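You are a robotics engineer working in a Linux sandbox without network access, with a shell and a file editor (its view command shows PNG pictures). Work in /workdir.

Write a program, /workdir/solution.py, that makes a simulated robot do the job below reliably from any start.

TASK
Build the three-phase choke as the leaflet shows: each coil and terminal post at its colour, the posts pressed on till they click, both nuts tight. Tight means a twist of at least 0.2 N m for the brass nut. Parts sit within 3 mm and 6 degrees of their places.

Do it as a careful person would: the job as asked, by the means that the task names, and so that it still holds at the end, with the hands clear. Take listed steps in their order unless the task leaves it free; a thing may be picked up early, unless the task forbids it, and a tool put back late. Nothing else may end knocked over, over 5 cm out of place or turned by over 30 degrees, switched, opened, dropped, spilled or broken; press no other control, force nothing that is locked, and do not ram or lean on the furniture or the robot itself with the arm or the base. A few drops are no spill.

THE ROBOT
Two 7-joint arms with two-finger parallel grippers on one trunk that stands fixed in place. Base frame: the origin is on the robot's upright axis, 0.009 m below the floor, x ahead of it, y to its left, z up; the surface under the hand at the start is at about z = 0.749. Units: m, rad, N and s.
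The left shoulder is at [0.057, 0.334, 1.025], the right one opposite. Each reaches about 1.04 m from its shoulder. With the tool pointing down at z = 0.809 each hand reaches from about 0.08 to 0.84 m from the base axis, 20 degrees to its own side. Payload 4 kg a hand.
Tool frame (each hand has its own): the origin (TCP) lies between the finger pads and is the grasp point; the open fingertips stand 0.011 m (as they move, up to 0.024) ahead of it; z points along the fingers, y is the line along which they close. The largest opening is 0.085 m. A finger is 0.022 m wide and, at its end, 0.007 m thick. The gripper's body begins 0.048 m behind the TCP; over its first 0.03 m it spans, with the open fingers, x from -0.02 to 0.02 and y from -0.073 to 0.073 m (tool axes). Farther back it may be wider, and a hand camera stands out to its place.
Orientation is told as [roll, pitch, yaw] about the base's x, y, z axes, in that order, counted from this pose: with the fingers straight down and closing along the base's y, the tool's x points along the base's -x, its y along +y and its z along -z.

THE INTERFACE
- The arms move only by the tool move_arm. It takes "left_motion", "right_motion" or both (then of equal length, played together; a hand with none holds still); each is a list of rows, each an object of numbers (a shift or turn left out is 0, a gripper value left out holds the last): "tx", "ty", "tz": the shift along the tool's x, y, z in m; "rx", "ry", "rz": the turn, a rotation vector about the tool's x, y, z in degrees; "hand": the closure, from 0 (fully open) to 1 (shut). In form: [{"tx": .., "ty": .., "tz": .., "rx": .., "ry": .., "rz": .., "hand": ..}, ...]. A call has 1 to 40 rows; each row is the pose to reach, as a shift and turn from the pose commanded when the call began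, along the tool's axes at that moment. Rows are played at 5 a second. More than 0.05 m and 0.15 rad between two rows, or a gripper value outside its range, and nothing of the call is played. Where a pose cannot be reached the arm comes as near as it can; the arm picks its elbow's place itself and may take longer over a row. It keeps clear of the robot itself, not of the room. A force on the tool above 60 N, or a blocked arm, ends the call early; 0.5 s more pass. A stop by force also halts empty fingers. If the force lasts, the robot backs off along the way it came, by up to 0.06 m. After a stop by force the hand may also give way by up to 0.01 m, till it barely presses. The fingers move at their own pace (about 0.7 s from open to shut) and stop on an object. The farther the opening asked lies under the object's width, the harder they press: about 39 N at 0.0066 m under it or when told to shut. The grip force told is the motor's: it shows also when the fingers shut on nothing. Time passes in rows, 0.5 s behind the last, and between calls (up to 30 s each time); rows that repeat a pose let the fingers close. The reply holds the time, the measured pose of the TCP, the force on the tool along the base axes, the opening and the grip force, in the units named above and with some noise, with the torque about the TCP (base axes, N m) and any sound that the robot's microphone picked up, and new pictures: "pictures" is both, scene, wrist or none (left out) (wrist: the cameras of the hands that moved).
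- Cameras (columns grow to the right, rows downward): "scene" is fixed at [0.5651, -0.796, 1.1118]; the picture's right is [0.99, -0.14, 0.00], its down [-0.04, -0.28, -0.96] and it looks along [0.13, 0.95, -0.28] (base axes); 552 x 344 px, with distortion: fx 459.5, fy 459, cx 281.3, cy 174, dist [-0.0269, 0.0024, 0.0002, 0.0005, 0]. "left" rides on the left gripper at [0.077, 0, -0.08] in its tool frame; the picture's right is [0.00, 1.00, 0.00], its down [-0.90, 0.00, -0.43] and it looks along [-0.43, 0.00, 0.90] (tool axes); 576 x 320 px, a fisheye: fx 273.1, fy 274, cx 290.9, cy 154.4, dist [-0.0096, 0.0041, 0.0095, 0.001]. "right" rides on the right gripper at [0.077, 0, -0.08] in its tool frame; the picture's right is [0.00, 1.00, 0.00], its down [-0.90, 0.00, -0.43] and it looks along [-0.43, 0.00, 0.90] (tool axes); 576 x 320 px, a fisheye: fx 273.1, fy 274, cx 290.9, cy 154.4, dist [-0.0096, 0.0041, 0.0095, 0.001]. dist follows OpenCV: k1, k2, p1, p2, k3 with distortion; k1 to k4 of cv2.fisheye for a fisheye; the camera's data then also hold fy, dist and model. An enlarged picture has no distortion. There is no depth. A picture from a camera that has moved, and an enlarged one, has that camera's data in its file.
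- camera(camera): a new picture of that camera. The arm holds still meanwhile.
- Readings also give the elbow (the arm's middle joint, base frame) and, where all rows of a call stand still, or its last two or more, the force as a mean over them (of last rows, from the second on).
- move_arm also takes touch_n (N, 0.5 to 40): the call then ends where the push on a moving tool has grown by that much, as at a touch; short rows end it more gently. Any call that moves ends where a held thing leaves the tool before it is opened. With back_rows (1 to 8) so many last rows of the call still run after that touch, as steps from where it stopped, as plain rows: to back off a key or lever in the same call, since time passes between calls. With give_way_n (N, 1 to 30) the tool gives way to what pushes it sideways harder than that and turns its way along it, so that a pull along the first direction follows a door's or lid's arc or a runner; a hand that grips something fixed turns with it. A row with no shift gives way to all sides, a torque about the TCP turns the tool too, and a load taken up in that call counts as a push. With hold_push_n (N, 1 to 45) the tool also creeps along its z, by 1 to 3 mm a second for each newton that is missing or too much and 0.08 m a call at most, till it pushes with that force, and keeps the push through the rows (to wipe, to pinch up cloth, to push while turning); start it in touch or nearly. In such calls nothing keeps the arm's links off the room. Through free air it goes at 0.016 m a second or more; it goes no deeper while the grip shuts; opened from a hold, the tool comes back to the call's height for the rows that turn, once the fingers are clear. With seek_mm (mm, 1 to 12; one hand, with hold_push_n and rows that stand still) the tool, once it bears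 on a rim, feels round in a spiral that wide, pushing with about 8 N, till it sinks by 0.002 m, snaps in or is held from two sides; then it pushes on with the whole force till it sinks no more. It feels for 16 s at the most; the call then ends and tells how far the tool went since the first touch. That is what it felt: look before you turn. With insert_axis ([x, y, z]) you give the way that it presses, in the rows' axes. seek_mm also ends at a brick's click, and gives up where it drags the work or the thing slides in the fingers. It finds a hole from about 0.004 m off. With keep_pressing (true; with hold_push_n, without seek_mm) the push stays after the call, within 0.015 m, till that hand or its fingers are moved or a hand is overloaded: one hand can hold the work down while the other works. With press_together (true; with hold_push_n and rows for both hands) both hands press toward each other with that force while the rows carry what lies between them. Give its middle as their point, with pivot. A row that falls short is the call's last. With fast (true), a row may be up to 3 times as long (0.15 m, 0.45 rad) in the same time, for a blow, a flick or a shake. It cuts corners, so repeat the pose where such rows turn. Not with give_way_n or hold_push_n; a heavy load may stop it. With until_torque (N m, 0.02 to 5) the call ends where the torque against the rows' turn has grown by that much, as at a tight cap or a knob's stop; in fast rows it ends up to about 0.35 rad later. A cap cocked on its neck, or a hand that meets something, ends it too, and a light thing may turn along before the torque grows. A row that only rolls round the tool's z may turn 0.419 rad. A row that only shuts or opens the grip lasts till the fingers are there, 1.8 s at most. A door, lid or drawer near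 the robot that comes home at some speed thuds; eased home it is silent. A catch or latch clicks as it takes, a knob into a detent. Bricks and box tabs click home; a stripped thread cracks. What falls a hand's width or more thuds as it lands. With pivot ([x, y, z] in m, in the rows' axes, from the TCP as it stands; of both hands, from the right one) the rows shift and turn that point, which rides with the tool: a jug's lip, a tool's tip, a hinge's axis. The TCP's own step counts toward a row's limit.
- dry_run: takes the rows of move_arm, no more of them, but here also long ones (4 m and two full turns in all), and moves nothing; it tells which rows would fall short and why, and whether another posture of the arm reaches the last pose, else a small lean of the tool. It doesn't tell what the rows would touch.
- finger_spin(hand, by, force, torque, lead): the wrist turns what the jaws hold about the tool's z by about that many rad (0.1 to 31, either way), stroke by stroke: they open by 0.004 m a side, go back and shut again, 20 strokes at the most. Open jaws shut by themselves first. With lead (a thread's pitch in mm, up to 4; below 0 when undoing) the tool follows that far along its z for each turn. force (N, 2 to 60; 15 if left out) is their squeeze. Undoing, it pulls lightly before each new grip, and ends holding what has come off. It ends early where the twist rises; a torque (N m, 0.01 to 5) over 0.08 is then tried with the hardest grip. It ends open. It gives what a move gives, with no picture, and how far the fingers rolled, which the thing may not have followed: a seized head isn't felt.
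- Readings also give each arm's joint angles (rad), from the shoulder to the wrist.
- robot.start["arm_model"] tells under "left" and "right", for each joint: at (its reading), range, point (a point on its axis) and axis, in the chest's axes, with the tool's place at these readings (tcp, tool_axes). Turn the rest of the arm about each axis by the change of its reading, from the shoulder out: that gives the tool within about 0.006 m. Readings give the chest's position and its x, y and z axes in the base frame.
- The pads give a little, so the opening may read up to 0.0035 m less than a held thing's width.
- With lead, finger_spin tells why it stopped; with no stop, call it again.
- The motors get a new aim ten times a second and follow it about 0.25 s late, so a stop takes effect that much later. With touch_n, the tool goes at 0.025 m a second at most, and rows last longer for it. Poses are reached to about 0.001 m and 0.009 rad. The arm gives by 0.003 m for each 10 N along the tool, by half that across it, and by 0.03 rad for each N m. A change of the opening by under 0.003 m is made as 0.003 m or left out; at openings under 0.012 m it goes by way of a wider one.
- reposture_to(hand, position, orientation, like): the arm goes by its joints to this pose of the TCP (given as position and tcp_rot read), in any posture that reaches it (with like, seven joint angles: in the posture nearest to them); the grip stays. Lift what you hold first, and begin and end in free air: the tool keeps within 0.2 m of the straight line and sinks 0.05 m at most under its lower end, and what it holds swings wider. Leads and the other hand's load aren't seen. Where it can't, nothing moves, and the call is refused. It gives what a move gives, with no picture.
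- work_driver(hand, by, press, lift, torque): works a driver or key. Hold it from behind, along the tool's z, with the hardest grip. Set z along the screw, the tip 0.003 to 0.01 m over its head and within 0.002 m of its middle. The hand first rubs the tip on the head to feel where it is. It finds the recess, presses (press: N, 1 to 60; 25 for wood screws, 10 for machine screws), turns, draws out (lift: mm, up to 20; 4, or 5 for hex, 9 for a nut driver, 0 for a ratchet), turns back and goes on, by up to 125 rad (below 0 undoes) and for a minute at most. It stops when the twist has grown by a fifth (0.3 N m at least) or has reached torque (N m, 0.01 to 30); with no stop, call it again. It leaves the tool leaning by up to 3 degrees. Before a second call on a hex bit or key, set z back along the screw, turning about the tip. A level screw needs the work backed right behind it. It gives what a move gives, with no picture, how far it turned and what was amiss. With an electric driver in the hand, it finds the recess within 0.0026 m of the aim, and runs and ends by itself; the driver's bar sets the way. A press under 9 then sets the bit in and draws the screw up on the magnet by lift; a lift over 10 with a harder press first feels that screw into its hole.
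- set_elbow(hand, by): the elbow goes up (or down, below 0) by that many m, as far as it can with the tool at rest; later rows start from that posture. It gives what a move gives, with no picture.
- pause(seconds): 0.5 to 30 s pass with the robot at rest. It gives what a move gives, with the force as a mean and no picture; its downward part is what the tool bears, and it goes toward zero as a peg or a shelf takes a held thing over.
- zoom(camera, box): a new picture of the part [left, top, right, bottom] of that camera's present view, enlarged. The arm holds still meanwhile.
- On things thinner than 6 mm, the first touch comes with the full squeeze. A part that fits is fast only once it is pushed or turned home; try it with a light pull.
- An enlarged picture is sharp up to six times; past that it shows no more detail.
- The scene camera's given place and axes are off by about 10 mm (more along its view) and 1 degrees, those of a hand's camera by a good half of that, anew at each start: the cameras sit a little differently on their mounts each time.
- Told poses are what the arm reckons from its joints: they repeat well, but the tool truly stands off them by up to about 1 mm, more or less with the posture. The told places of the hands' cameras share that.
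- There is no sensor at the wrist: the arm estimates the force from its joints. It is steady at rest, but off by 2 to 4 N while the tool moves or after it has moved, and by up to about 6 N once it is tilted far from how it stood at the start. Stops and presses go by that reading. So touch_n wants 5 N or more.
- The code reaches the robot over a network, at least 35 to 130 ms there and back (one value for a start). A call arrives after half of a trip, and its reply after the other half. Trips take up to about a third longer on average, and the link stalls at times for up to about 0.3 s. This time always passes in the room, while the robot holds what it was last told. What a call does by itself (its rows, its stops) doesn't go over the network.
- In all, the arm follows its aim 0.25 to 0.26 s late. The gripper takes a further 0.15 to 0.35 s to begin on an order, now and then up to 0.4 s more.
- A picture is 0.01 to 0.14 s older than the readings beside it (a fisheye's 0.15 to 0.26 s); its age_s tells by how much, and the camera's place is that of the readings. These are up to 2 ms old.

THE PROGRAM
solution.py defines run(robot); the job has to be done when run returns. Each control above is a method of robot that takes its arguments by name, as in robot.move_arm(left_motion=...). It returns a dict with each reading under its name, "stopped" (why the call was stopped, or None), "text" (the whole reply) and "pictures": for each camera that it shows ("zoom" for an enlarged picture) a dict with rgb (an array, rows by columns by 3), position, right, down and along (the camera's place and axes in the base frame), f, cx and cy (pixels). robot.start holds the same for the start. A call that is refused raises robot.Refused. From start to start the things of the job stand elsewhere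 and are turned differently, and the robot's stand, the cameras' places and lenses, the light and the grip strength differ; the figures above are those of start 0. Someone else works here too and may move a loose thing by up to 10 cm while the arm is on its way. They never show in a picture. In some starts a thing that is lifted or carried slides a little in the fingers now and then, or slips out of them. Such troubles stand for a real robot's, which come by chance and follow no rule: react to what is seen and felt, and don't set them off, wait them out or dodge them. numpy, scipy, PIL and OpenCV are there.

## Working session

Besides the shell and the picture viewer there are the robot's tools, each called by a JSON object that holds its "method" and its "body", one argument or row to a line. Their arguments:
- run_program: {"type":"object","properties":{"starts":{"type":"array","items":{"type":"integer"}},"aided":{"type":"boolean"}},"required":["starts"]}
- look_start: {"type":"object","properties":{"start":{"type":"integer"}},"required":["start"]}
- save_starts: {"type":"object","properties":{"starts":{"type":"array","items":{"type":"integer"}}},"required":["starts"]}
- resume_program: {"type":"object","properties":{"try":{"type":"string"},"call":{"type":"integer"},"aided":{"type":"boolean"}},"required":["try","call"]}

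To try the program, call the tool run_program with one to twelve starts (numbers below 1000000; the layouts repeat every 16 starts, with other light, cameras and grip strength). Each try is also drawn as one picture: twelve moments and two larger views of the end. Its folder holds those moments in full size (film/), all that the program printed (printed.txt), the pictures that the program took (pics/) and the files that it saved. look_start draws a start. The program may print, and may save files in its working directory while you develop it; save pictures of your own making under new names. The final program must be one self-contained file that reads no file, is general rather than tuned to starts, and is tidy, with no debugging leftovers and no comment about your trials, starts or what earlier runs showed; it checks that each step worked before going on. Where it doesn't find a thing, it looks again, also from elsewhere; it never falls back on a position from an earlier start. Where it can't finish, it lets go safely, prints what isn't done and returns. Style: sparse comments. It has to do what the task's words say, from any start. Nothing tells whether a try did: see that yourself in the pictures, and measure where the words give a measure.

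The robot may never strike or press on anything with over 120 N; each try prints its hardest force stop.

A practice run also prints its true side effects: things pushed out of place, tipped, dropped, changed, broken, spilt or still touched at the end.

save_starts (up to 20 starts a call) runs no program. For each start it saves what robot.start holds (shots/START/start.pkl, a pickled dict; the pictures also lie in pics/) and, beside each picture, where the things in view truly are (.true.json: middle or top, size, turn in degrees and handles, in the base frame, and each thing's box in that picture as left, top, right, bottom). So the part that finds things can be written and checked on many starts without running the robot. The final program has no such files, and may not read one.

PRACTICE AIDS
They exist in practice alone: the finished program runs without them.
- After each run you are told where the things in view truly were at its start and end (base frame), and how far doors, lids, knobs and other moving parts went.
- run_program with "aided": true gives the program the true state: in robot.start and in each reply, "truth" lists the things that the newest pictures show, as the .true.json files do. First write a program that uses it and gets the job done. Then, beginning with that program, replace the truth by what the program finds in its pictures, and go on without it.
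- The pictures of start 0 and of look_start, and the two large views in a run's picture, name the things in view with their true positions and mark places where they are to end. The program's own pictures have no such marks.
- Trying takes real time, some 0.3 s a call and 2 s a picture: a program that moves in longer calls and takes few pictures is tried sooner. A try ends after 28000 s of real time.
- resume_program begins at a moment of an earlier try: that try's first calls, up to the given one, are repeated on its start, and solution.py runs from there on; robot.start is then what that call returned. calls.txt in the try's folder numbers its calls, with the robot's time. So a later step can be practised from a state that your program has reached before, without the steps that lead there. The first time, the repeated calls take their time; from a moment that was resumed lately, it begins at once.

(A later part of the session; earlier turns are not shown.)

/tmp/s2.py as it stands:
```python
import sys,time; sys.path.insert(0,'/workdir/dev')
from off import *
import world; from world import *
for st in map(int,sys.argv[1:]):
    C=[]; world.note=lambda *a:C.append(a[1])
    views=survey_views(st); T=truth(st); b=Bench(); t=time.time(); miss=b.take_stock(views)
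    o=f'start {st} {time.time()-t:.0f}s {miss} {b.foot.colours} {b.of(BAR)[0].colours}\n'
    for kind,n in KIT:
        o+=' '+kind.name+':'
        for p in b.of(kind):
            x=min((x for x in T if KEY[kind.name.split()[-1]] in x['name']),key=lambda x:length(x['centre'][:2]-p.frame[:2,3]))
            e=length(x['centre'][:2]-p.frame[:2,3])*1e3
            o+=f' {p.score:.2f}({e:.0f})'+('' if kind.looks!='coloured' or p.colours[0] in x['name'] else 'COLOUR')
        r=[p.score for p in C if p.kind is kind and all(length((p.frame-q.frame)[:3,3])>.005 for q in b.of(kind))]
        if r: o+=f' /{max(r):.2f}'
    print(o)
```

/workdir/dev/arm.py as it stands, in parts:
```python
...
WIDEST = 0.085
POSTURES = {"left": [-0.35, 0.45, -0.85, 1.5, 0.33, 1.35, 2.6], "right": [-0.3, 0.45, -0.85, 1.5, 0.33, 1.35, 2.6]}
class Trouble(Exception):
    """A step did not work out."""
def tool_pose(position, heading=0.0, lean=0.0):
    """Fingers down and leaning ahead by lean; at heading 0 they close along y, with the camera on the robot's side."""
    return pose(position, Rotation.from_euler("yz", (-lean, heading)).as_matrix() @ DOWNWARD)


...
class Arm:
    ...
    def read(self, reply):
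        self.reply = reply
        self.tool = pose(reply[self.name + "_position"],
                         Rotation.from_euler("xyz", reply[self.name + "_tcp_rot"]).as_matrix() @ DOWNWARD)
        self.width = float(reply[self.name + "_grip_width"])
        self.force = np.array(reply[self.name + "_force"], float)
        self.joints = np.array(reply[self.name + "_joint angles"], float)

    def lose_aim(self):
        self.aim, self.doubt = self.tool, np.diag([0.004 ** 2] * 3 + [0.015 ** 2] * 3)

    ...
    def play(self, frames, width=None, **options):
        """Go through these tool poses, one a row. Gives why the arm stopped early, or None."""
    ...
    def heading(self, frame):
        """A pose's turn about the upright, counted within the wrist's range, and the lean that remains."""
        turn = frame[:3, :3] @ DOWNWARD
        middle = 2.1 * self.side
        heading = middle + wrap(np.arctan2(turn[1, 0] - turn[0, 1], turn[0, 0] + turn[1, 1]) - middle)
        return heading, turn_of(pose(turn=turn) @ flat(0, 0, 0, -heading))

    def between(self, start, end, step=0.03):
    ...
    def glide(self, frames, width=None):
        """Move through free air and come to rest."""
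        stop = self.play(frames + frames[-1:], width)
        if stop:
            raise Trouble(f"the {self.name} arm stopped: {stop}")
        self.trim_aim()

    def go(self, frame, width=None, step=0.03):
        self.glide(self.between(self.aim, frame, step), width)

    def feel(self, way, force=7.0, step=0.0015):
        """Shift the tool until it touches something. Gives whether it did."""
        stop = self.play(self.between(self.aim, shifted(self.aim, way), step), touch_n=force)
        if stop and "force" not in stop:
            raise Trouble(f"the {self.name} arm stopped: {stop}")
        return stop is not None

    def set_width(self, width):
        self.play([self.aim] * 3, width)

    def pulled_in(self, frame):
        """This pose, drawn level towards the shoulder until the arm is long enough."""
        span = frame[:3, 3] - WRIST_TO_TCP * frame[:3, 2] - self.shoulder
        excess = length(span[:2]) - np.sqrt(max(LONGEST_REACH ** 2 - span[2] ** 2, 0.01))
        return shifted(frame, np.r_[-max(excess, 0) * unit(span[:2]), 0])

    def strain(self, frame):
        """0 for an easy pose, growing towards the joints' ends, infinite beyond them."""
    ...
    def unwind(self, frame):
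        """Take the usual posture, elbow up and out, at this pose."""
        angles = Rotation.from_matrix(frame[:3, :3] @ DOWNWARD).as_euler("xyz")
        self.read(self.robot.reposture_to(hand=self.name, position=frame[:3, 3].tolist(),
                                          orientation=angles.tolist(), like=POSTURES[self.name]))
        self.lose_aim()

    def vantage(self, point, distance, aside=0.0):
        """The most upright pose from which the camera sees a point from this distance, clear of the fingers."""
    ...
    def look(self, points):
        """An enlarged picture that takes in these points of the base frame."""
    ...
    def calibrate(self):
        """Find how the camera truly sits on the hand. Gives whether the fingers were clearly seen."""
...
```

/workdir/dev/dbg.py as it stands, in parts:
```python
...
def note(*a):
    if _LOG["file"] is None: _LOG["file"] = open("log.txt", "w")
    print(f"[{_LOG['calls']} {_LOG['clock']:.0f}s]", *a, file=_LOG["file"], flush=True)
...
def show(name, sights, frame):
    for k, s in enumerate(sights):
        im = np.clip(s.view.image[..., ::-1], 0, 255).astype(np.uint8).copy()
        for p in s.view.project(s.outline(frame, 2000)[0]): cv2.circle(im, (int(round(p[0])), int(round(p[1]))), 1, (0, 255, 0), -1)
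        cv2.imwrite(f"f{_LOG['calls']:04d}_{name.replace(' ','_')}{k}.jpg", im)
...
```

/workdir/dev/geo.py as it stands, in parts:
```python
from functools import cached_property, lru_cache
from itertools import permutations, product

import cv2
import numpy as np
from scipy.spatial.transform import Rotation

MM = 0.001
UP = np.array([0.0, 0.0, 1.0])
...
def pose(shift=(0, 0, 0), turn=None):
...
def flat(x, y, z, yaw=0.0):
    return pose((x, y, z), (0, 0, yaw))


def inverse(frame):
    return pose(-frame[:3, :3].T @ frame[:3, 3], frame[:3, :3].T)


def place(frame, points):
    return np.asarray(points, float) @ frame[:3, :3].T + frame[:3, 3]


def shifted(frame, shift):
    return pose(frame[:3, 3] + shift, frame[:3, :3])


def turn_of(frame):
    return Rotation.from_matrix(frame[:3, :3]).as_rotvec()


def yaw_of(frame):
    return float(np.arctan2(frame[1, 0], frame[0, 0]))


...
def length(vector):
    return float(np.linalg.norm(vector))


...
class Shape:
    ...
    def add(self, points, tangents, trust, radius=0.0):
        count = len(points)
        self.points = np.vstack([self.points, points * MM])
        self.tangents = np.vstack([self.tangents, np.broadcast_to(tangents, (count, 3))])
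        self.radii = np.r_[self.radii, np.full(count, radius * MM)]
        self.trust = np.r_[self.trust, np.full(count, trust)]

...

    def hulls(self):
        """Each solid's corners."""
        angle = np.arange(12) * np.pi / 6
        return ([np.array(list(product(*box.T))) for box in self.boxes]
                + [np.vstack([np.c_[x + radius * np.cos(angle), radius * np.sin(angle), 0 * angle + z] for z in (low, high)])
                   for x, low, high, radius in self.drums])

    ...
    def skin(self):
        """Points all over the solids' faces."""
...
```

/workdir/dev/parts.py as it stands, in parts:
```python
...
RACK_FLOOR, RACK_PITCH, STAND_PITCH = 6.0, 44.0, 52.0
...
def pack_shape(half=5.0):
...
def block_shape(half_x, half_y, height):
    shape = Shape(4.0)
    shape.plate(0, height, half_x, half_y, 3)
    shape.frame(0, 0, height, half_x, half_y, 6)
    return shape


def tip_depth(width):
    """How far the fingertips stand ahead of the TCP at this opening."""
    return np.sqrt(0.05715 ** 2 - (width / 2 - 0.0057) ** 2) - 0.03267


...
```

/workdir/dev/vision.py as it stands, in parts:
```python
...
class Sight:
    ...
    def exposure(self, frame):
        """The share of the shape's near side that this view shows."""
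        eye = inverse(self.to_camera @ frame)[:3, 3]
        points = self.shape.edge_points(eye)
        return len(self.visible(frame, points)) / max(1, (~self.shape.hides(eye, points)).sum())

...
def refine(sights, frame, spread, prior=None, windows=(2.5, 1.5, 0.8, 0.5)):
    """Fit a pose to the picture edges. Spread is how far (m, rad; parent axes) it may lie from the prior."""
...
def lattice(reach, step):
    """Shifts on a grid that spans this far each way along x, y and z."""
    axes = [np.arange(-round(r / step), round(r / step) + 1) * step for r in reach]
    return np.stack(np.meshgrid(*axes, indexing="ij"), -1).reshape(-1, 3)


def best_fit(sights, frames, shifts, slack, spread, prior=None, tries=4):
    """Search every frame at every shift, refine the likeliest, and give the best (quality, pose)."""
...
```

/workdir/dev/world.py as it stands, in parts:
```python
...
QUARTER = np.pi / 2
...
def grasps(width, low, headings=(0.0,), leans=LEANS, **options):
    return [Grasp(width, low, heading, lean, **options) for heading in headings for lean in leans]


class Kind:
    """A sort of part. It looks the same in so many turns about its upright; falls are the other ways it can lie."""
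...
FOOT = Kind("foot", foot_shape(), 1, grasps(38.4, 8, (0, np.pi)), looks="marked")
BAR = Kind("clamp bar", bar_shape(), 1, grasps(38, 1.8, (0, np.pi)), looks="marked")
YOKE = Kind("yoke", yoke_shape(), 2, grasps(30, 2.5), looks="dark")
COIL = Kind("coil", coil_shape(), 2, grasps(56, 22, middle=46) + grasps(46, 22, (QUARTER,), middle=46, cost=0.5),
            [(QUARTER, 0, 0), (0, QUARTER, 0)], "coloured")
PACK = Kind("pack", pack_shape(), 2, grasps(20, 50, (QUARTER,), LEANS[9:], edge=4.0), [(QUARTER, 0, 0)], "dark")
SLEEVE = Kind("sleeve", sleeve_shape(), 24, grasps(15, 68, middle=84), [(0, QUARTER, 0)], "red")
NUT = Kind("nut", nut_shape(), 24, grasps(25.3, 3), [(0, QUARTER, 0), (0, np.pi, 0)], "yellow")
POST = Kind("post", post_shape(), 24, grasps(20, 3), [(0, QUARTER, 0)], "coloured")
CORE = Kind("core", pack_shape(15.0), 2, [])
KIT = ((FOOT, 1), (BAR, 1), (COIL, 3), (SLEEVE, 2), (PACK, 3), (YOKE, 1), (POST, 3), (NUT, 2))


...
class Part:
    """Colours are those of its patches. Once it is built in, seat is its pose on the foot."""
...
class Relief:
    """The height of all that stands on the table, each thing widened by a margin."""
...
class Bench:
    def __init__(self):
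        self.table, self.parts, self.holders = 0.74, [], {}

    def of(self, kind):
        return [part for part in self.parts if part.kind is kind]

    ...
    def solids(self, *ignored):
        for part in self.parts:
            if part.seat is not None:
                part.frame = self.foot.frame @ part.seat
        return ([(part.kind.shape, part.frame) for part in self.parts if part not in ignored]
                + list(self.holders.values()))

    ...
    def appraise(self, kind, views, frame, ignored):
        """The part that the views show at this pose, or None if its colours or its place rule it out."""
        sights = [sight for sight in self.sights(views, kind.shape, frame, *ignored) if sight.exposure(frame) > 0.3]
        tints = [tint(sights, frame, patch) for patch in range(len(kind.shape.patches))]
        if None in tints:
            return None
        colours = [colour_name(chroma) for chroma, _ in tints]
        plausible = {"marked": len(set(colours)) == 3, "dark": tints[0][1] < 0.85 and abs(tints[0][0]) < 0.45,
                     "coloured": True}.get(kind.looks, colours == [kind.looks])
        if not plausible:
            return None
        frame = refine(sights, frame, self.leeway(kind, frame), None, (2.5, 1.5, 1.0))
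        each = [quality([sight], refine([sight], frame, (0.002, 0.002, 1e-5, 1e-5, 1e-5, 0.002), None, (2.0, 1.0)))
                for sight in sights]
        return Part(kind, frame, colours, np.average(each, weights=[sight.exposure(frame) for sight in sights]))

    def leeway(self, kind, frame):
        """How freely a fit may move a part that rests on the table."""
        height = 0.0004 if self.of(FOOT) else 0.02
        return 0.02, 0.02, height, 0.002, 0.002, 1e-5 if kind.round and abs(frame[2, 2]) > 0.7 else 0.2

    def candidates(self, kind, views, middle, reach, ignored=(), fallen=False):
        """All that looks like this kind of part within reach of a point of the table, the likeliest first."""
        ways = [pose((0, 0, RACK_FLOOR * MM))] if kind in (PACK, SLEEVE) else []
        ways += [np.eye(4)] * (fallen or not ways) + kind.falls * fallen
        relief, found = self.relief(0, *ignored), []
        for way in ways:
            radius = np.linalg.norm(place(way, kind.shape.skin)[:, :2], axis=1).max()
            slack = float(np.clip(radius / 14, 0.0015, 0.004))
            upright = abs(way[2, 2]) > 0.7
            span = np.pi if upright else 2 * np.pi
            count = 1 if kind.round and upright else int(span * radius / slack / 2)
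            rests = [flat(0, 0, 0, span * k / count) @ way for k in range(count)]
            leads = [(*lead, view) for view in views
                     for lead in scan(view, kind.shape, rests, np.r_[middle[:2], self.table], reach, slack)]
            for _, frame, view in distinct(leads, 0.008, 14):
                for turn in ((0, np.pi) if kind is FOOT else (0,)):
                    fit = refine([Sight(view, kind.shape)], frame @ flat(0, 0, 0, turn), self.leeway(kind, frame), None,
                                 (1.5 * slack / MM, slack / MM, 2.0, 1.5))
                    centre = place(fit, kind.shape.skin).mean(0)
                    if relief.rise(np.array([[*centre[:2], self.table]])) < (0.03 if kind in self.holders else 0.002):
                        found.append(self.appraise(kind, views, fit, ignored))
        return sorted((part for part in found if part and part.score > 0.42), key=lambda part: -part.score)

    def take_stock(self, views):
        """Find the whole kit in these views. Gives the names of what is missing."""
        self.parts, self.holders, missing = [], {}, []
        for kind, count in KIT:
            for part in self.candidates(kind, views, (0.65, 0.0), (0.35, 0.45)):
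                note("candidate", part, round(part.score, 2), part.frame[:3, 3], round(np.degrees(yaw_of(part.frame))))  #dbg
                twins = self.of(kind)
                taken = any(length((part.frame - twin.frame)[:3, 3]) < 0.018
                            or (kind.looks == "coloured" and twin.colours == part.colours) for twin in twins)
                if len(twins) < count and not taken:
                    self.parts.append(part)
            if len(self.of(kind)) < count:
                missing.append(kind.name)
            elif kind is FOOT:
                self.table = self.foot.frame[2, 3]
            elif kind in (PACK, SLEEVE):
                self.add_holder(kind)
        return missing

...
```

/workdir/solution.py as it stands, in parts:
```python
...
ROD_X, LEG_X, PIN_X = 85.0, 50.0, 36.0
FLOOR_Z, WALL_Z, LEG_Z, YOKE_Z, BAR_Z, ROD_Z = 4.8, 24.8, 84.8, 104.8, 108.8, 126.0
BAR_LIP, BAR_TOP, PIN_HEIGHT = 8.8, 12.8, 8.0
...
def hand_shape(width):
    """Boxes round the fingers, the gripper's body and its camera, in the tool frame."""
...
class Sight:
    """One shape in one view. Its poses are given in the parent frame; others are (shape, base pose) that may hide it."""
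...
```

```bash
cd /workdir && python3 - <<'E'
s=open('dev/geo.py').read()
s=s.replace('''    def hulls(self):''','''    def include(self, other, shift):
        self.add(other.points / MM + shift, other.tangents, other.trust)
        self.boxes += [box + np.multiply(shift, MM) for box in other.boxes]
        self.patches = [np.vstack(self.patches + [other.patches[0] + np.multiply(shift, MM)])]

    def hulls(self):''')
open('dev/geo.py','w').write(s)
s=open('dev/parts.py').read()
s=s.replace('''def tip_depth(''','''def rack_shape():
    shape = block_shape(70, 62.4, 20)
    for y in (-RACK_PITCH, 0, RACK_PITCH):
        shape.include(pack_shape(), (0, y, RACK_FLOOR))
    return shape


def tip_depth(''')
open('dev/parts.py','w').write(s)
s=open('dev/world.py').read()
s=s.replace('''CORE = Kind("core", pack_shape(15.0), 2, [])
KIT = ((FOOT, 1), (BAR, 1), (COIL, 3), (SLEEVE, 2), (PACK, 3), (YOKE, 1), (POST, 3), (NUT, 2))''','''CORE = Kind("core", pack_shape(15.0), 2, [])
RACK = Kind("rack of packs", rack_shape(), 2, [], looks="dark")
KIT = ((FOOT, 1), (BAR, 1), (COIL, 3), (SLEEVE, 2), (RACK, 1), (YOKE, 1), (POST, 3), (NUT, 2))''')
a=s.index("        frame = refine(sights, frame, self.leeway(kind, frame), None, (2.5, 1.5, 1.0))"); b=s.index("    def leeway")
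s=s[:a]+'''        fits = [best_fit([sight], [frame], lattice((0.005, 0.005, 0), MM), MM, self.leeway(kind, frame), None, 1)
                for sight in sights]
        shares = np.array([sight.exposure(frame) for sight in sights])
        scores = np.array([score for score, _ in fits])
        shift = np.average([(fit - frame)[:3, 3] for _, fit in fits], 0, shares * scores ** 2 + 1e-9)
        return Part(kind, shifted(frame, shift), colours, shares @ scores / max(shares.sum(), 0.6))

'''+s[b:]
s=s.replace('''        ways = [pose((0, 0, RACK_FLOOR * MM))] if kind in (PACK, SLEEVE) else []
        ways += [np.eye(4)] * (fallen or not ways) + kind.falls * fallen''','''        ways = [pose((0, 0, RACK_FLOOR * MM))] if kind in (PACK, SLEEVE) else []
        ways += [np.eye(4)] * (fallen or not ways) + kind.falls * fallen''')
a=s.index("            elif kind in (PACK, SLEEVE):\n                self.add_holder")
s=s[:a]+'''            elif kind is SLEEVE:
                first, second = (part.frame[:2, 3] for part in self.of(SLEEVE))
                frame = flat(*(first + second) / 2, self.table, np.arctan2(*(second - first)[::-1]))
                self.holders[SLEEVE] = block_shape(45, 18, 23.7), frame
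            elif kind is RACK:
                rack = self.parts.pop()
                self.holders[PACK] = block_shape(70, 62.4, 20), rack.frame
                self.parts += [Part(PACK, rack.frame @ pose((0, y * MM, RACK_FLOOR * MM)), rack.colours, rack.score)
                               for y in (-RACK_PITCH, 0, RACK_PITCH)]
        return missing
'''
open('dev/world.py','w').write(s)
E
sed -i 's/for kind,n in KIT:/for kind in (FOOT,BAR,COIL,SLEEVE,PACK,YOKE,POST,NUT):/; s/if p.kind is kind and all(length((p.frame-q.frame)\[:3,3\])>.005/if p.kind is (RACK if kind is PACK else kind) and all(length((p.frame-q.frame)[:2,3])>.005/' /tmp/s2.py
OMP_NUM_THREADS=1 python3 /tmp/s2.py 0 1 2 3 > /tmp/a.txt & OMP_NUM_THREADS=1 python3 /tmp/s2.py 5 7 10 13 > /tmp/b.txt; wait; cat /tmp/a.txt /tmp/b.txt | cut -c1-260
```

```text
start 0 39s [] ['red', 'yellow', 'blue'] ['blue', 'yellow', 'red']
 foot: 0.87(0) /0.57 clamp bar: 0.89(1) /0.59 coil: 0.86(2) 0.85(1) 0.79(1) /0.51 sleeve: 0.75(1) 0.75(1) /0.68 pack: 0.86(2) 0.86(2) 0.86(1) /0.44 yoke: 0.89(2) post: 0.84(1) 0.84(1) 0.83(1) /0.72 nut: 0.90(1) 0.89(2) /0.46
start 1 40s [] ['red', 'yellow', 'blue'] ['blue', 'yellow', 'red']
 foot: 0.85(0) /0.56 clamp bar: 0.92(1) /0.63 coil: 0.87(1) 0.86(0) 0.80(0) /0.58 sleeve: 0.77(0) 0.75(0) /0.60 pack: 0.83(1) 0.83(2) 0.83(2) /0.47 yoke: 0.90(1) post: 0.87(0) 0.85(0) 0.82(1) /0.62 nut: 0.90(1) 0.89(0) /0.48
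start 2 39s [] ['red', 'yellow', 'blue'] ['blue', 'yellow', 'red']
 foot: 0.85(1) clamp bar: 0.90(2) /0.58 coil: 0.82(1) 0.81(2) 0.80(1) /0.57 sleeve: 0.72(1) 0.72(1) pack: 0.81(1) 0.81(1) 0.81(2) /0.43 yoke: 0.76(1) post: 0.86(1) 0.86(1) 0.82(1) /0.44 nut: 0.90(1) 0.89(2) /0.48
start 3 39s [] ['red', 'yellow', 'blue'] ['blue', 'yellow', 'red']
 foot: 0.86(1) clamp bar: 0.90(1) /0.60 coil: 0.80(0) 0.79(1) 0.78(0) /0.48 sleeve: 0.74(1) 0.73(1) /0.56 pack: 0.85(1) 0.85(1) 0.85(1) yoke: 0.91(1) post: 0.89(1) 0.84(0) 0.82(0) /0.59 nut: 0.90(0) 0.90(1) /0.76
start 5 42s [] ['red', 'yellow', 'blue'] ['blue', 'yellow', 'red']
 foot: 0.87(1) /0.61 clamp bar: 0.91(0) /0.58 coil: 0.84(1) 0.84(0) 0.83(0) /0.56 sleeve: 0.76(1) 0.74(0) /0.45 pack: 0.84(1) 0.84(1) 0.84(1) /0.59 yoke: 0.90(1) post: 0.88(1) 0.87(1) 0.87(1) /0.63 nut: 0.90(1) 0.90(1) /0.49
start 7 40s [] ['red', 'yellow', 'blue'] ['blue', 'yellow', 'red']
 foot: 0.87(1) /0.53 clamp bar: 0.91(2) /0.55 coil: 0.84(1) 0.83(1) 0.80(1) /0.51 sleeve: 0.78(1) 0.72(1) pack: 0.80(1) 0.80(2) 0.80(2) /0.45 yoke: 0.92(1) post: 0.85(1) 0.85(2) 0.84(2) /0.45 nut: 0.92(2) 0.87(1) /0.56
start 10 41s [] ['red', 'yellow', 'blue'] ['blue', 'yellow', 'red']
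 foot: 0.85(1) /0.58 clamp bar: 0.89(1) /0.60 coil: 0.82(1) 0.79(1) 0.77(1) /0.47 sleeve: 0.74(0) 0.72(1) /0.57 pack: 0.80(1) 0.80(1) 0.80(1) yoke: 0.86(0) post: 0.89(1) 0.86(1) 0.85(1) /0.44 nut: 0.91(2) 0.89(1) /0.51
start 13 39s [] ['red', 'yellow', 'blue'] ['blue', 'yellow', 'red']
 foot: 0.85(1) /0.60 clamp bar: 0.89(1) /0.63 coil: 0.82(0) 0.78(0) 0.77(1) /0.49 sleeve: 0.75(0) 0.75(0) /0.60 pack: 0.82(0) 0.82(1) 0.82(1) /0.58 yoke: 0.91(0) /0.59 post: 0.91(1) 0.86(1) 0.81(1) /0.47 nut: 0.91(1) 0.89(1)
```

```bash
cd /workdir && python3 - <<'E'
s=open('dev/arm.py').read()
a=s.index("    def feel(self"); b=s.index("    def set_width")
s=s[:a]+'''    def shift(self, way, step=0.01):
        self.go(shifted(self.aim, way), None, step)

    def settle(self, frame, point=(0, 0, 0)):
        """Take this pose as truly as the arm can, above all at one point of the tool frame."""
        self.go(frame, None, 0.012)
        for _ in range(3):
            error = turn_of(frame @ inverse(self.tool))
            note("    settle", np.round(error * 1e3, 1), np.round((frame - self.tool)[:3, 3] * 1e3, 2))  #dbg
            if length(error) < 0.0045:
                break
            self.go(pose(frame[:3, 3], pose(turn=error)[:3, :3] @ self.aim[:3, :3]))
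        self.shift(place(frame, point) - self.aim[:3, 3] - self.tool[:3, :3] @ point)

    def feel(self, *legs, force=7.0):
        """Shift the tool along legs (way, step) until it touches something. Gives whether it did."""
        frames = [self.aim]
        for way, step in legs:
            frames += self.between(frames[-1], shifted(frames[-1], way), step)
        stop = self.play(frames[1:] + frames[-1:], touch_n=force)
        if stop and "force" not in stop:
            raise Trouble(f"the {self.name} arm stopped: {stop}")
        return stop is not None

    def sink(self, height, careful=0.0, force=7.0):
        """Feel down to this height of the tool, slowly over the first careful metres and the last few mm."""
        depth = self.aim[2, 3] - height
        first = min(careful, depth)
        middle = max(depth - first - 0.008, 0)
        legs = ((first, 0.0012), (middle, 0.004), (depth - first - middle, 0.0012))
        return self.feel(*((-UP * way, step) for way, step in legs if way > 0), force=force)

'''+s[b:]
open('dev/arm.py','w').write(s)
E
cat > dev/hands.py <<'E'
from world import *

# ---------------------------------------------------------------- handling parts

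FINGER_ROOM = 0.012
Plan = namedtuple("Plan", "cost arm width hold goal")


class Handler:
    """Finds, picks, carries and sets down parts, with one arm at work at a time."""

    def __init__(self, robot):
        self.robot, self.bench = robot, Bench()
        self.arms = [Arm(robot, "left"), Arm(robot, "right")]
        self.arm, self.load, self.held = self.arms[0], None, None

    @staticmethod
    def rest_pose(arm):
        return tool_pose((0.33, arm.side * 0.42, 1.05), arm.side * 0.1)

    def use(self, arm):
        if arm is not self.arm:
            self.travel(self.rest_pose(self.arm))
            self.arm = arm

    def travel(self, target, width=None):
        """Go to a pose, over all that stands on the table."""
        arm = self.arm
        points = hand_shape(round(max(width or 0, arm.width), 3), True).skin
        if self.load:
            points = np.vstack([points, place(self.held, self.load.kind.shape.skin)])
        narrow, wide = (self.bench.relief(margin, self.load) for margin in (0.003, 0.018))
        line = path = [arm.aim] + arm.between(arm.aim, target, 0.02)
        heights = np.array([frame[2, 3] for frame in line])
        for _ in range(2):
            needs = []
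            for frame in path:
                spots = place(frame, points)
                away = min(length((frame - end)[:2, 3]) for end in (arm.aim, target))
                rise = (narrow if away < 0.03 else wide).rise(spots) + (0.005 if away < 0.03 else 0.015)
                needs.append(frame[2, 3] + max(rise, self.bench.table + min(away, 0.065) - spots[:, 2].min()))
            heights = np.maximum(heights, maximum_filter1d(needs, 3))
            heights = np.minimum(np.maximum.accumulate(heights), np.maximum.accumulate(heights[::-1])[::-1])
            path = [arm.pulled_in(shifted(frame, UP * (height - frame[2, 3]))) for frame, height in zip(line, heights)]
        corners = [arm.aim] + path[:1] + path + path[-1:] + [arm.pulled_in(target)]
        arm.glide([frame for a, b in zip(corners, corners[1:]) for frame in arm.between(a, b, 0.025)], width)

    # ------------------------------------------------------------ looking

    def overview(self, arm, spot, reach, aside=0.0):
        self.use(arm)
        spot = np.r_[spot[:2], self.bench.table]
        self.travel(arm.vantage(spot, max(2.25 * reach, 0.3), aside), None if self.load else WIDEST)
        return arm.look(spot + reach * np.array([(1, 0, 0), (-1, 0, 0), (0, 1, 0), (0, -1, 0)]))

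    def overviews(self, aside=0.0):
        return [self.overview(arm, (x, arm.side * y), 0.19, aside) for arm in self.arms
                for x, y in ((0.5, 0.24), (0.78, 0.24), (0.75, 0), (0.5, 0))]

    def close_up(self, points, margin=0.012):
        return self.arm.look(np.vstack([points + margin * way for way in np.r_[np.eye(3), -np.eye(3)]]))

    def locate(self, part, views=None):
        """Fit a part anew near where it was. Gives whether it is there."""
        kind = part.kind
        ignored = (part, self.load)
        sights = self.bench.sights(views or [self.close_up(part.skin())], kind.shape, part.frame, *ignored)
        if not sights:
            return False
        if self.load:
            for sight in sights:
                sight.others.append((self.load.kind.shape, inverse(self.held) @ self.arm.mount))
        leeway = self.bench.leeway(kind, part.frame)
        if kind is FOOT:
            leeway = (0.02, 0.02, 0.002, 0.004, 0.004, 0.2)
        turns = (0,) if leeway[5] < 0.01 else (0, -0.03, 0.03, -0.06, 0.06)
        frames = [pose(part.frame[:3, 3], flat(0, 0, 0, turn)[:3, :3] @ part.frame[:3, :3]) for turn in turns]
        score, frame = best_fit(sights, frames, lattice((0.01, 0.01, 0), 1.2 * MM), MM, leeway, part.frame, 3)
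        note("  locate", part, round(score, 2), "moved", mm(inverse(part.frame) @ frame), "at", mm(frame))  #dbg
        show(str(part), sights, frame)  #dbg
        if score < 0.5:
            return False
        part.frame = pose(frame[:3, 3], flat(0, 0, 0, turn_of(frame @ inverse(part.frame))[2])[:3, :3] @ part.frame[:3, :3])
        if kind is FOOT:
            self.bench.table = frame[2, 3]
            self.seen_foot = frame
        return True

    def locate_load(self):
        """Fit the held part's pose in the hand."""
        kind, arm = self.load.kind, self.arm
        view = self.close_up(place(arm.tool @ self.held, kind.shape.skin), 0.004)
        sights = [Sight(view, kind.shape, view.tool)]
        frames = [pose(turn=(0, tip, 0)) @ self.held for tip in np.arange(-4, 5) * 0.03]
        spread = (0.004, 0.0004, 0.004, 0.006, 0.1, 0.006)
        score, held = best_fit(sights, frames, lattice((0.008, 0, 0.012), MM), 0.8 * MM, spread, self.held)
        note("  in hand", self.load, round(score, 2), "moved", np.round((held - self.held)[:3, 3] * 1e3, 2), np.round(turn_of(held @ inverse(self.held)) * 1e3))  #dbg
        show("held " + str(self.load), sights, held)  #dbg
        if score > 0.4:
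            self.held = held

    def search(self, part):
        """Find a part that is no longer where it was."""
        bench, spot = self.bench, part.frame[:3, 3]
        ignored = [other for other in bench.parts if other is part or (part.kind is FOOT and other.seat is not None)]
        for wide, aside in ((False, 0.0), (True, 0.0), (True, 0.7)):
            if wide:
                found = bench.candidates(part.kind, self.overviews(aside), (0.65, 0), (0.35, 0.45), ignored, True)
            else:
                views = [self.overview(self.arm, spot, 0.17, turn) for turn in (0.0, 0.9)]
                found = bench.candidates(part.kind, views, spot, (0.15, 0.15), ignored, True)
            for other in found:
                note("  search", other, round(other.score, 2), mm(other.frame))  #dbg
                if other.score > 0.62 and (part.kind.looks != "coloured" or other.colours == part.colours):
                    part.frame, part.colours = other.frame, other.colours
                    return
        raise Trouble(f"the {part} is nowhere to be seen")

    # ------------------------------------------------------------ planning

    def effort(self, arm, tool, width, rise, reliefs):
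        """The cost of bringing the open hand down to a pose from this far above it."""
        cost = arm.strain(tool)
        if cost < np.inf:
            cost = max(cost, arm.strain(shifted(tool, UP * rise)))
        if cost == np.inf or abs(tool[2, 1]) > 0.12 or tool[2, 2] > -0.6:
            return np.inf
        points = place(tool, hand_shape(round(width + FINGER_ROOM, 3), True).skin)
        if reliefs[0].rise(points) > -0.0005:
            return np.inf
        way = tool[:3, 3] - arm.shoulder
        askew = abs(arm.heading(tool)[0] - np.arctan2(way[1], way[0]) - 0.3 * arm.side)
        return cost + 0.6 * (reliefs[1].rise(points) > 0) + 0.08 * askew ** 2

    def plan(self, part, start, goals, rise, arms=None, upright=False):
        """The best arm and grasp to take a part from one pose to any of the goals, or None."""
        kind, bench, best = part.kind, self.bench, None
        rest = bench.solids(part)
        roomy = Relief(rest, bench.table, 0.009)
        at_start = Relief(rest + [(kind.shape, start)], bench.table, 0.003), roomy
        at_goal = bench.relief(0.003, part, *(other for other in bench.of(PACK) if kind is PACK and other.seat is not None))
        for grasp in kind.grasps[:1] if upright else kind.grasps:
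            if best and grasp.cost > best.cost:
                break
            for arm in arms or self.arms:
                cost, hold = min(((self.effort(arm, start @ turn @ grasp.frame, grasp.width, 0.05, at_start), turn @ grasp.frame)
                                  for turn in kind.turns), key=lambda option: option[0])
                if cost < np.inf:
                    more, goal = min(((self.effort(arm, goal @ grasp.frame, grasp.width, rise, (at_goal, roomy)), goal)
                                      for goal in goals), key=lambda option: option[0])
                    if grasp.cost + cost + more < (best.cost if best else np.inf):
                        best = Plan(grasp.cost + cost + more, arm, grasp.width, hold, goal @ grasp.frame @ inverse(hold))
        return best

    def free_places(self, part, near, yaws):
        """Poses on the bare table, within the spread of the kit, where a part has room; the nearest first."""
        relief = self.bench.relief(0.022, part)
        spots = sorted(lattice((0.3, 0.3, 0), 0.02)[:, :2] + near[:2], key=lambda spot: length(spot - near[:2]))
        for spot, yaw in product(spots, yaws):
            frame = flat(*spot, self.bench.table, yaw)
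            if (cv2.pointPolygonTest(self.bench.spread, tuple(spot), False) > 0
                    and relief.rise(place(frame, part.kind.shape.skin * (1, 1, 0))) < MM):
                yield frame

    def relay(self, part, goals, rise, arms, upright):
        """A plan that sets the part down where another grasp can take it on to its goal, or None."""
        kind, yaw = part.kind, yaw_of(goals[0])
        places = self.free_places(part, goals[0][:3, 3] - (0.12, 0, 0), (yaw,) if kind.round else (yaw, yaw + 0.5, yaw - 0.5))
        for frame in islice(places, 0, 200, 5):
            if self.plan(part, frame, goals, rise, arms, upright):
                plan = self.plan(part, part.frame, [frame @ turn for turn in kind.turns], 0.05)
                if plan:
                    return plan
        return None

    # ------------------------------------------------------------ picking and setting down

    def pick(self, part, plan):
        """Gives whether the part now hangs in the hand; if not, the plan has to be made anew."""
        self.use(plan.arm)
        arm, before, opening = plan.arm, part.frame, plan.width + FINGER_ROOM
        lowest = place(before @ plan.hold, hand_shape(round(opening, 3)).skin)[:, 2].min()
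        rise = UP * (part.skin()[:, 2].max() + 0.014 - lowest if part.kind is not FOOT else 0.035)
        self.travel(shifted(before @ plan.hold, rise), opening)
        if not self.locate(part):
            self.search(part)
            return False
        if length((part.frame - before)[:3, 3]) > 0.006:
            return False
        tool = part.frame @ plan.hold
        arm.settle(arm.pulled_in(shifted(tool, rise)), (0, 0, 0.01))
        if arm.sink(tool[2, 3]):
            short = arm.tool[2, 3] - tool[2, 3]
            note("  touched", round(short * 1e3, 1))  #dbg
            arm.shift(UP * 0.002 if short < 0.003 else rise)
            if short >= 0.003:
                return False
        arm.set_width(max(plan.width - 0.012, 0))
        note("  grip", arm.width, arm.force, "off", mm(inverse(tool) @ arm.tool))  #dbg
        if not -0.0045 < arm.width - plan.width < 0.002:
            arm.set_width(opening)
            arm.shift(rise)
            return False
        self.load, self.held = part, inverse(arm.tool) @ part.frame
        self.held = pose((0, -(self.held @ plan.hold)[1, 3], 0)) @ self.held
        arm.shift(UP * 0.03, 0.005)
        return True

    def release(self, room=0.008):
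        """Let go of the held part and draw the hand up clear of it."""
        arm, part = self.arm, self.load
        part.frame, self.load = arm.tool @ self.held, None
        arm.set_width(arm.width + room + 0.002)
        self.back_off(part)

    def back_off(self, part):
        arm = self.arm
        lowest = place(arm.tool, hand_shape(round(arm.width, 3)).skin)[:, 2].min()
        arm.go(arm.pulled_in(shifted(arm.aim, UP * min(part.skin()[:, 2].max() + 0.012 - lowest, 0.05))), None, 0.008)

    def set_down(self, goal):
        """Stand the held part on the table."""
        arm, part = self.arm, self.load
        self.travel(shifted(goal @ inverse(self.held), UP * 0.03))
        self.locate_load()
        tool = goal @ inverse(self.held)
        arm.settle(shifted(tool, UP * 0.015))
        arm.sink(tool[2, 3] - 0.006)
        note("  set down", mm(inverse(goal) @ arm.tool @ self.held), arm.force)  #dbg
        self.release()
        part.frame = goal

    def fetch(self, part, goals, rise, arms=None, upright=False):
        """Get a part into a hand that can take it to one of the goals. Gives that goal."""
        for _ in range(7):
            plan = self.plan(part, part.frame, goals, rise, arms, upright)
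            step = plan or self.relay(part, goals, rise, arms, upright)
            if step is None:
                raise Trouble(f"the {part} is out of reach")
            note("plan", part, "direct" if plan else "relay " + mm(step.goal), step.arm.name, round(step.cost, 2), step.arm.heading(part.frame @ step.hold), step.arm.heading(step.goal @ step.hold))  #dbg
            if self.pick(part, step):
                if plan:
                    return plan.goal
                self.set_down(step.goal)
        raise Trouble(f"the {part} could not be picked up")
E
cat > dev/job.py <<'E'
from hands import *

# ---------------------------------------------------------------- the job

THREAD_PITCH, NUT_TORQUE = 1.25, 0.4


def seat_at(x, y, z, yaw=0.0):
    return flat(x * MM, y * MM, z * MM, yaw)


class Choke(Handler):
    def prepare(self):
        for arm in self.arms:
            if length(arm.joints - POSTURES[arm.name]) > 1.5:
                arm.unwind(self.rest_pose(arm))
            arm.go(self.rest_pose(arm))
            arm.calibrate()
        missing = self.bench.take_stock(self.overviews())
        if missing:
            raise Trouble("not found: " + ", ".join(missing))

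    def hover(self, seat, rise):
        """Hold the part this far above its seat, by fresh looks at it and at the foot. Gives the seated tool pose."""
        arm, foot = self.arm, self.bench.foot
        aside = foot.frame[:3, 1] * -0.04 * np.sign(foot.frame[0, 1])
        self.travel(shifted(foot.frame @ seat @ inverse(self.held), UP * (rise + 0.008) + aside))
        self.locate_load()
        if not self.locate(foot):
            raise Trouble("the foot has moved")
        goal = self.seen_foot @ seat
        tool = goal @ inverse(self.held)
        above = pose(goal[:3, 2] * rise) @ tool
        self.travel(above)
        arm.settle(above, self.held[:3, 3])
        return tool

    def fit(self, part, seats, entry, **options):
        """Fetch a part and lower it into one of these seats, which it enters entry mm above."""
        foot = self.bench.foot
        rise = (entry + 7) * MM
        seat = inverse(foot.frame) @ self.fetch(part, [foot.frame @ seat for seat in seats], max(rise + 0.008, 0.04), **options)
        for _ in range(4):
            tool = self.hover(seat, rise)
            touched = self.arm.sink(tool[2, 3] - 0.005, 0.012)
            gap = self.arm.tool[2, 3] - tool[2, 3]
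            note("  sank", part, touched, round(gap * 1e3, 1), mm(inverse(self.seen_foot @ seat) @ self.arm.tool @ self.held), self.arm.force)  #dbg
            if gap < (0.0015 if part.kind not in (NUT, POST) else entry * MM + 0.001):
                return seat
            self.arm.shift(UP * (tool[2, 3] + rise - self.arm.aim[2, 3]), 0.005)
        raise Trouble(f"the {part} would not go in")

    def finish(self, part, seat):
        self.release()
        part.seat = seat
        self.bench.solids()
        self.locate(part)

    def squeeze(self, width, heading):
        core = self.bench.foot.frame @ seat_at(0, 0, FLOOR_Z)
        reliefs = (self.bench.relief(0.003),) * 2
        options = [(grasp.cost + self.effort(arm, core @ grasp.frame, grasp.width, 0.045, reliefs) + 0.3 * (arm is not self.arm), arm, grasp)
                   for arm in self.arms for grasp in grasps(width, 48, (heading, heading + np.pi), middle=65)]
        cost, arm, grasp = min(options, key=lambda option: option[0])
        note("squeeze", cost, arm.name, arm.heading(core @ grasp.frame))  #dbg
        self.use(arm)
        self.travel(shifted(core @ grasp.frame, UP * 0.045), grasp.width + FINGER_ROOM)
        self.locate(self.bench.foot)
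        tool = self.seen_foot @ seat_at(0, 0, FLOOR_Z) @ grasp.frame
        arm.settle(shifted(tool, UP * 0.04))
        arm.sink(tool[2, 3])
        arm.set_width(grasp.width - 0.012)
        note("  squeezed", arm.width, arm.force, mm(inverse(tool) @ arm.tool))  #dbg
        arm.set_width(grasp.width + 0.008)
        arm.shift(UP * 0.042)
        self.close_up(place(core, CORE.shape.skin))  #dbg

    def build(self):
        bench = self.bench
        self.prepare()
        foot = bench.foot
        across = lambda part: place(inverse(foot.frame), part.frame[:3, 3])[0]
        for sleeve, x in zip(sorted(bench.of(SLEEVE), key=across), (-ROD_X, ROD_X)):
            self.finish(sleeve, self.fit(sleeve, [seat_at(x, 0, FLOOR_Z) @ turn for turn in SLEEVE.turns], ROD_Z - FLOOR_Z))
        for pack, y in zip(sorted(bench.of(PACK), key=lambda part: part.frame[0, 3]), (10.6, 0, -10.6)):
            self.finish(pack, self.fit(pack, [seat_at(0, y, FLOOR_Z)], 80 if y < 5 else 20))
        self.squeeze(20, QUARTER)
        self.squeeze(30, 0)
        for colour, x in zip(foot.colours, (-LEG_X, 0, LEG_X)):
            coil = next(part for part in bench.of(COIL) if part.colours == [colour])
            self.finish(coil, self.fit(coil, [seat_at(x, 0, WALL_Z) @ turn for turn in COIL.turns], LEG_Z - WALL_Z))
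        yoke, bar = bench.of(YOKE)[0], bench.of(BAR)[0]
        self.finish(yoke, self.fit(yoke, [seat_at(0, 0, LEG_Z) @ turn for turn in YOKE.turns], 5))
        self.finish(bar, self.fit(bar, [seat_at(0, 0, YOKE_Z - BAR_LIP, 0 if bar.colours == foot.colours else np.pi)], ROD_Z - YOKE_Z))
        for nut, x in zip(sorted(bench.of(NUT), key=across), (-ROD_X, ROD_X)):
            seat = self.fit(nut, [seat_at(x, 0, BAR_Z) @ turn for turn in NUT.turns], ROD_Z - BAR_Z, upright=True)
            arm = self.arm
            for _ in range(5):
                arm.read(self.robot.finger_spin(hand=arm.name, by=31, lead=THREAD_PITCH, torque=NUT_TORQUE))
                arm.lose_aim()
                note("  spun", mm(inverse(self.seen_foot @ seat) @ arm.tool @ self.held), arm.width, arm.force)  #dbg
                self.close_up(place(self.seen_foot @ seat, NUT.shape.skin))  #dbg
                if arm.reply["stopped"]:
                    break
            self.finish(nut, seat)
        for colour, x in zip(foot.colours, (-PIN_X, 0, PIN_X)):
            post = next(part for part in bench.of(POST) if part.colours == [colour])
            seat = self.fit(post, [seat_at(x, 0, BAR_Z) @ turn for turn in POST.turns], PIN_HEIGHT)
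            arm = self.arm
            arm.play([arm.aim] * 10, hold_push_n=40, insert_axis=(-arm.aim[2, :3]).tolist())
            note("  pressed", mm(inverse(self.seen_foot @ seat) @ arm.tool @ self.held), arm.width, arm.force)  #dbg
            arm.play([shifted(arm.aim, UP * 0.01)] * 2)
            arm.lose_aim()
            note("  eased", mm(inverse(self.seen_foot @ seat) @ arm.tool @ self.held), arm.width, arm.force)  #dbg
            self.finish(post, seat)
        self.travel(self.rest_pose(self.arm))


def run(robot):
    robot = Spy(robot)  #dbg
    choke = Choke(robot)
    try:
        choke.build()
    except Trouble as trouble:
        print("Not done:", trouble)
E
python3 - <<'E'
s=open('/workdir/dev/geo.py').read()
s=s.replace("from functools import cached_property, lru_cache\nfrom itertools import permutations, product\n","from collections import namedtuple\nfrom functools import cached_property, lru_cache\nfrom itertools import islice, product\n").replace("from scipy.spatial","from scipy.ndimage import maximum_filter1d\nfrom scipy.spatial")
open('/workdir/dev/geo.py','w').write(s)
s=open('/workdir/dev/world.py').read()
s=s.replace("""                               for y in (-RACK_PITCH, 0, RACK_PITCH)]
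        return missing""","""                               for y in (-RACK_PITCH, 0, RACK_PITCH)]
        if self.parts:
            self.spread = cv2.convexHull(np.float32([part.frame[:2, 3] for part in self.parts]))
        return missing""").replace("self.table, self.parts, self.holders = 0.74, [], {}","self.table, self.parts, self.holders, self.spread = 0.74, [], {}, None")
open('/workdir/dev/world.py','w').write(s)
E
cat > dev/build.py <<'E'
import sys,re
final='final' in sys.argv
extra=[a for a in sys.argv[1:] if a!='final']
mods=['geo','parts','vision','arm','world','hands','job']+extra+([] if final else ['dbg'])
out=''
for m in mods:
    s=open(f'/workdir/dev/{m}.py').read()
    s=re.sub(r'^from (geo|parts|vision|arm|world|hands|job) import \*\n+','',s,flags=re.M)
    if final: s=re.sub(r'^.*#dbg\n','',s,flags=re.M)
    out+=s.rstrip('\n')+'\n\n\n'
open('/workdir/solution.py','w').write(out.rstrip('\n')+'\n')
E
python3 dev/build.py && python3 -c "import solution"
```

```text
(no output)
```

{"method": "run_program", "body": {
  "starts": [2],
  "aided": true
}}

```text
start 2: the program ran to its end; ended at 487 s after 230 calls; force stops 0; side effects: ch bar is still touched; picture: runs/009_start2/film.png
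truly, at the start (base frame, m): choke foot middle [0.591, -0.009, 0.804], turned -90.0 degrees; lamination pack middle [0.679, 0.197, 0.787], turned -91.0 degrees; lamination pack middle [0.723, 0.197, 0.787], turned -91.0 degrees; lamination pack middle [0.767, 0.196, 0.787], turned -91.0 degrees; red coil middle [0.419, -0.152, 0.769], turned -99.0 degrees; yellow coil middle [0.547, -0.165, 0.769], turned -65.0 degrees; blue coil middle [0.641, -0.191, 0.769], turned -78.0 degrees; yoke pack middle [0.724, -0.208, 0.751], turned -101.0 degrees; clamp bar middle [0.487, 0.008, 0.752], turned -90.0 degrees; insulating sleeve middle [0.685, 0.023, 0.796], turned -65.0 degrees; insulating sleeve middle [0.707, -0.024, 0.796], turned -65.0 degrees; red terminal post middle [0.62, 0.125, 0.756], turned -98.0 degrees; yellow terminal post middle [0.528, 0.199, 0.756], turned -92.0 degrees; blue terminal post middle [0.428, 0.204, 0.756], turned -58.0 degrees; brass nut middle [0.608, 0.173, 0.749], turned -60.0 degrees; brass nut middle [0.479, 0.152, 0.749], turned -123.0 degrees
truly, at the end (base frame, m): choke foot middle [0.591, -0.009, 0.804], turned -90.0 degrees; lamination pack middle [0.601, -0.009, 0.786], turned -90.0 degrees; lamination pack middle [0.591, -0.009, 0.786], turned -90.0 degrees; lamination pack middle [0.581, -0.009, 0.786], turned -90.0 degrees; red coil middle [0.591, 0.042, 0.794], turned -89.0 degrees; yellow coil middle [0.591, -0.009, 0.794], turned -89.0 degrees; blue coil middle [0.592, -0.059, 0.794], turned -90.0 degrees; yoke pack middle [0.592, -0.009, 0.836], turned -89.0 degrees; clamp bar middle [0.551, -0.01, 0.883], turned -89.0 degrees; insulating sleeve middle [0.59, 0.076, 0.795], turned -50.0 degrees; insulating sleeve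 middle [0.592, -0.094, 0.795], turned -80.0 degrees; red terminal post middle [0.62, 0.125, 0.756], turned -98.0 degrees; yellow terminal post middle [0.528, 0.199, 0.756], turned -92.0 degrees; blue terminal post middle [0.428, 0.204, 0.756], turned -58.0 degrees; brass nut middle [0.608, 0.173, 0.749], turned -60.0 degrees; brass nut middle [0.479, 0.152, 0.749], turned -123.0 degrees
Not done: the foot has moved
```

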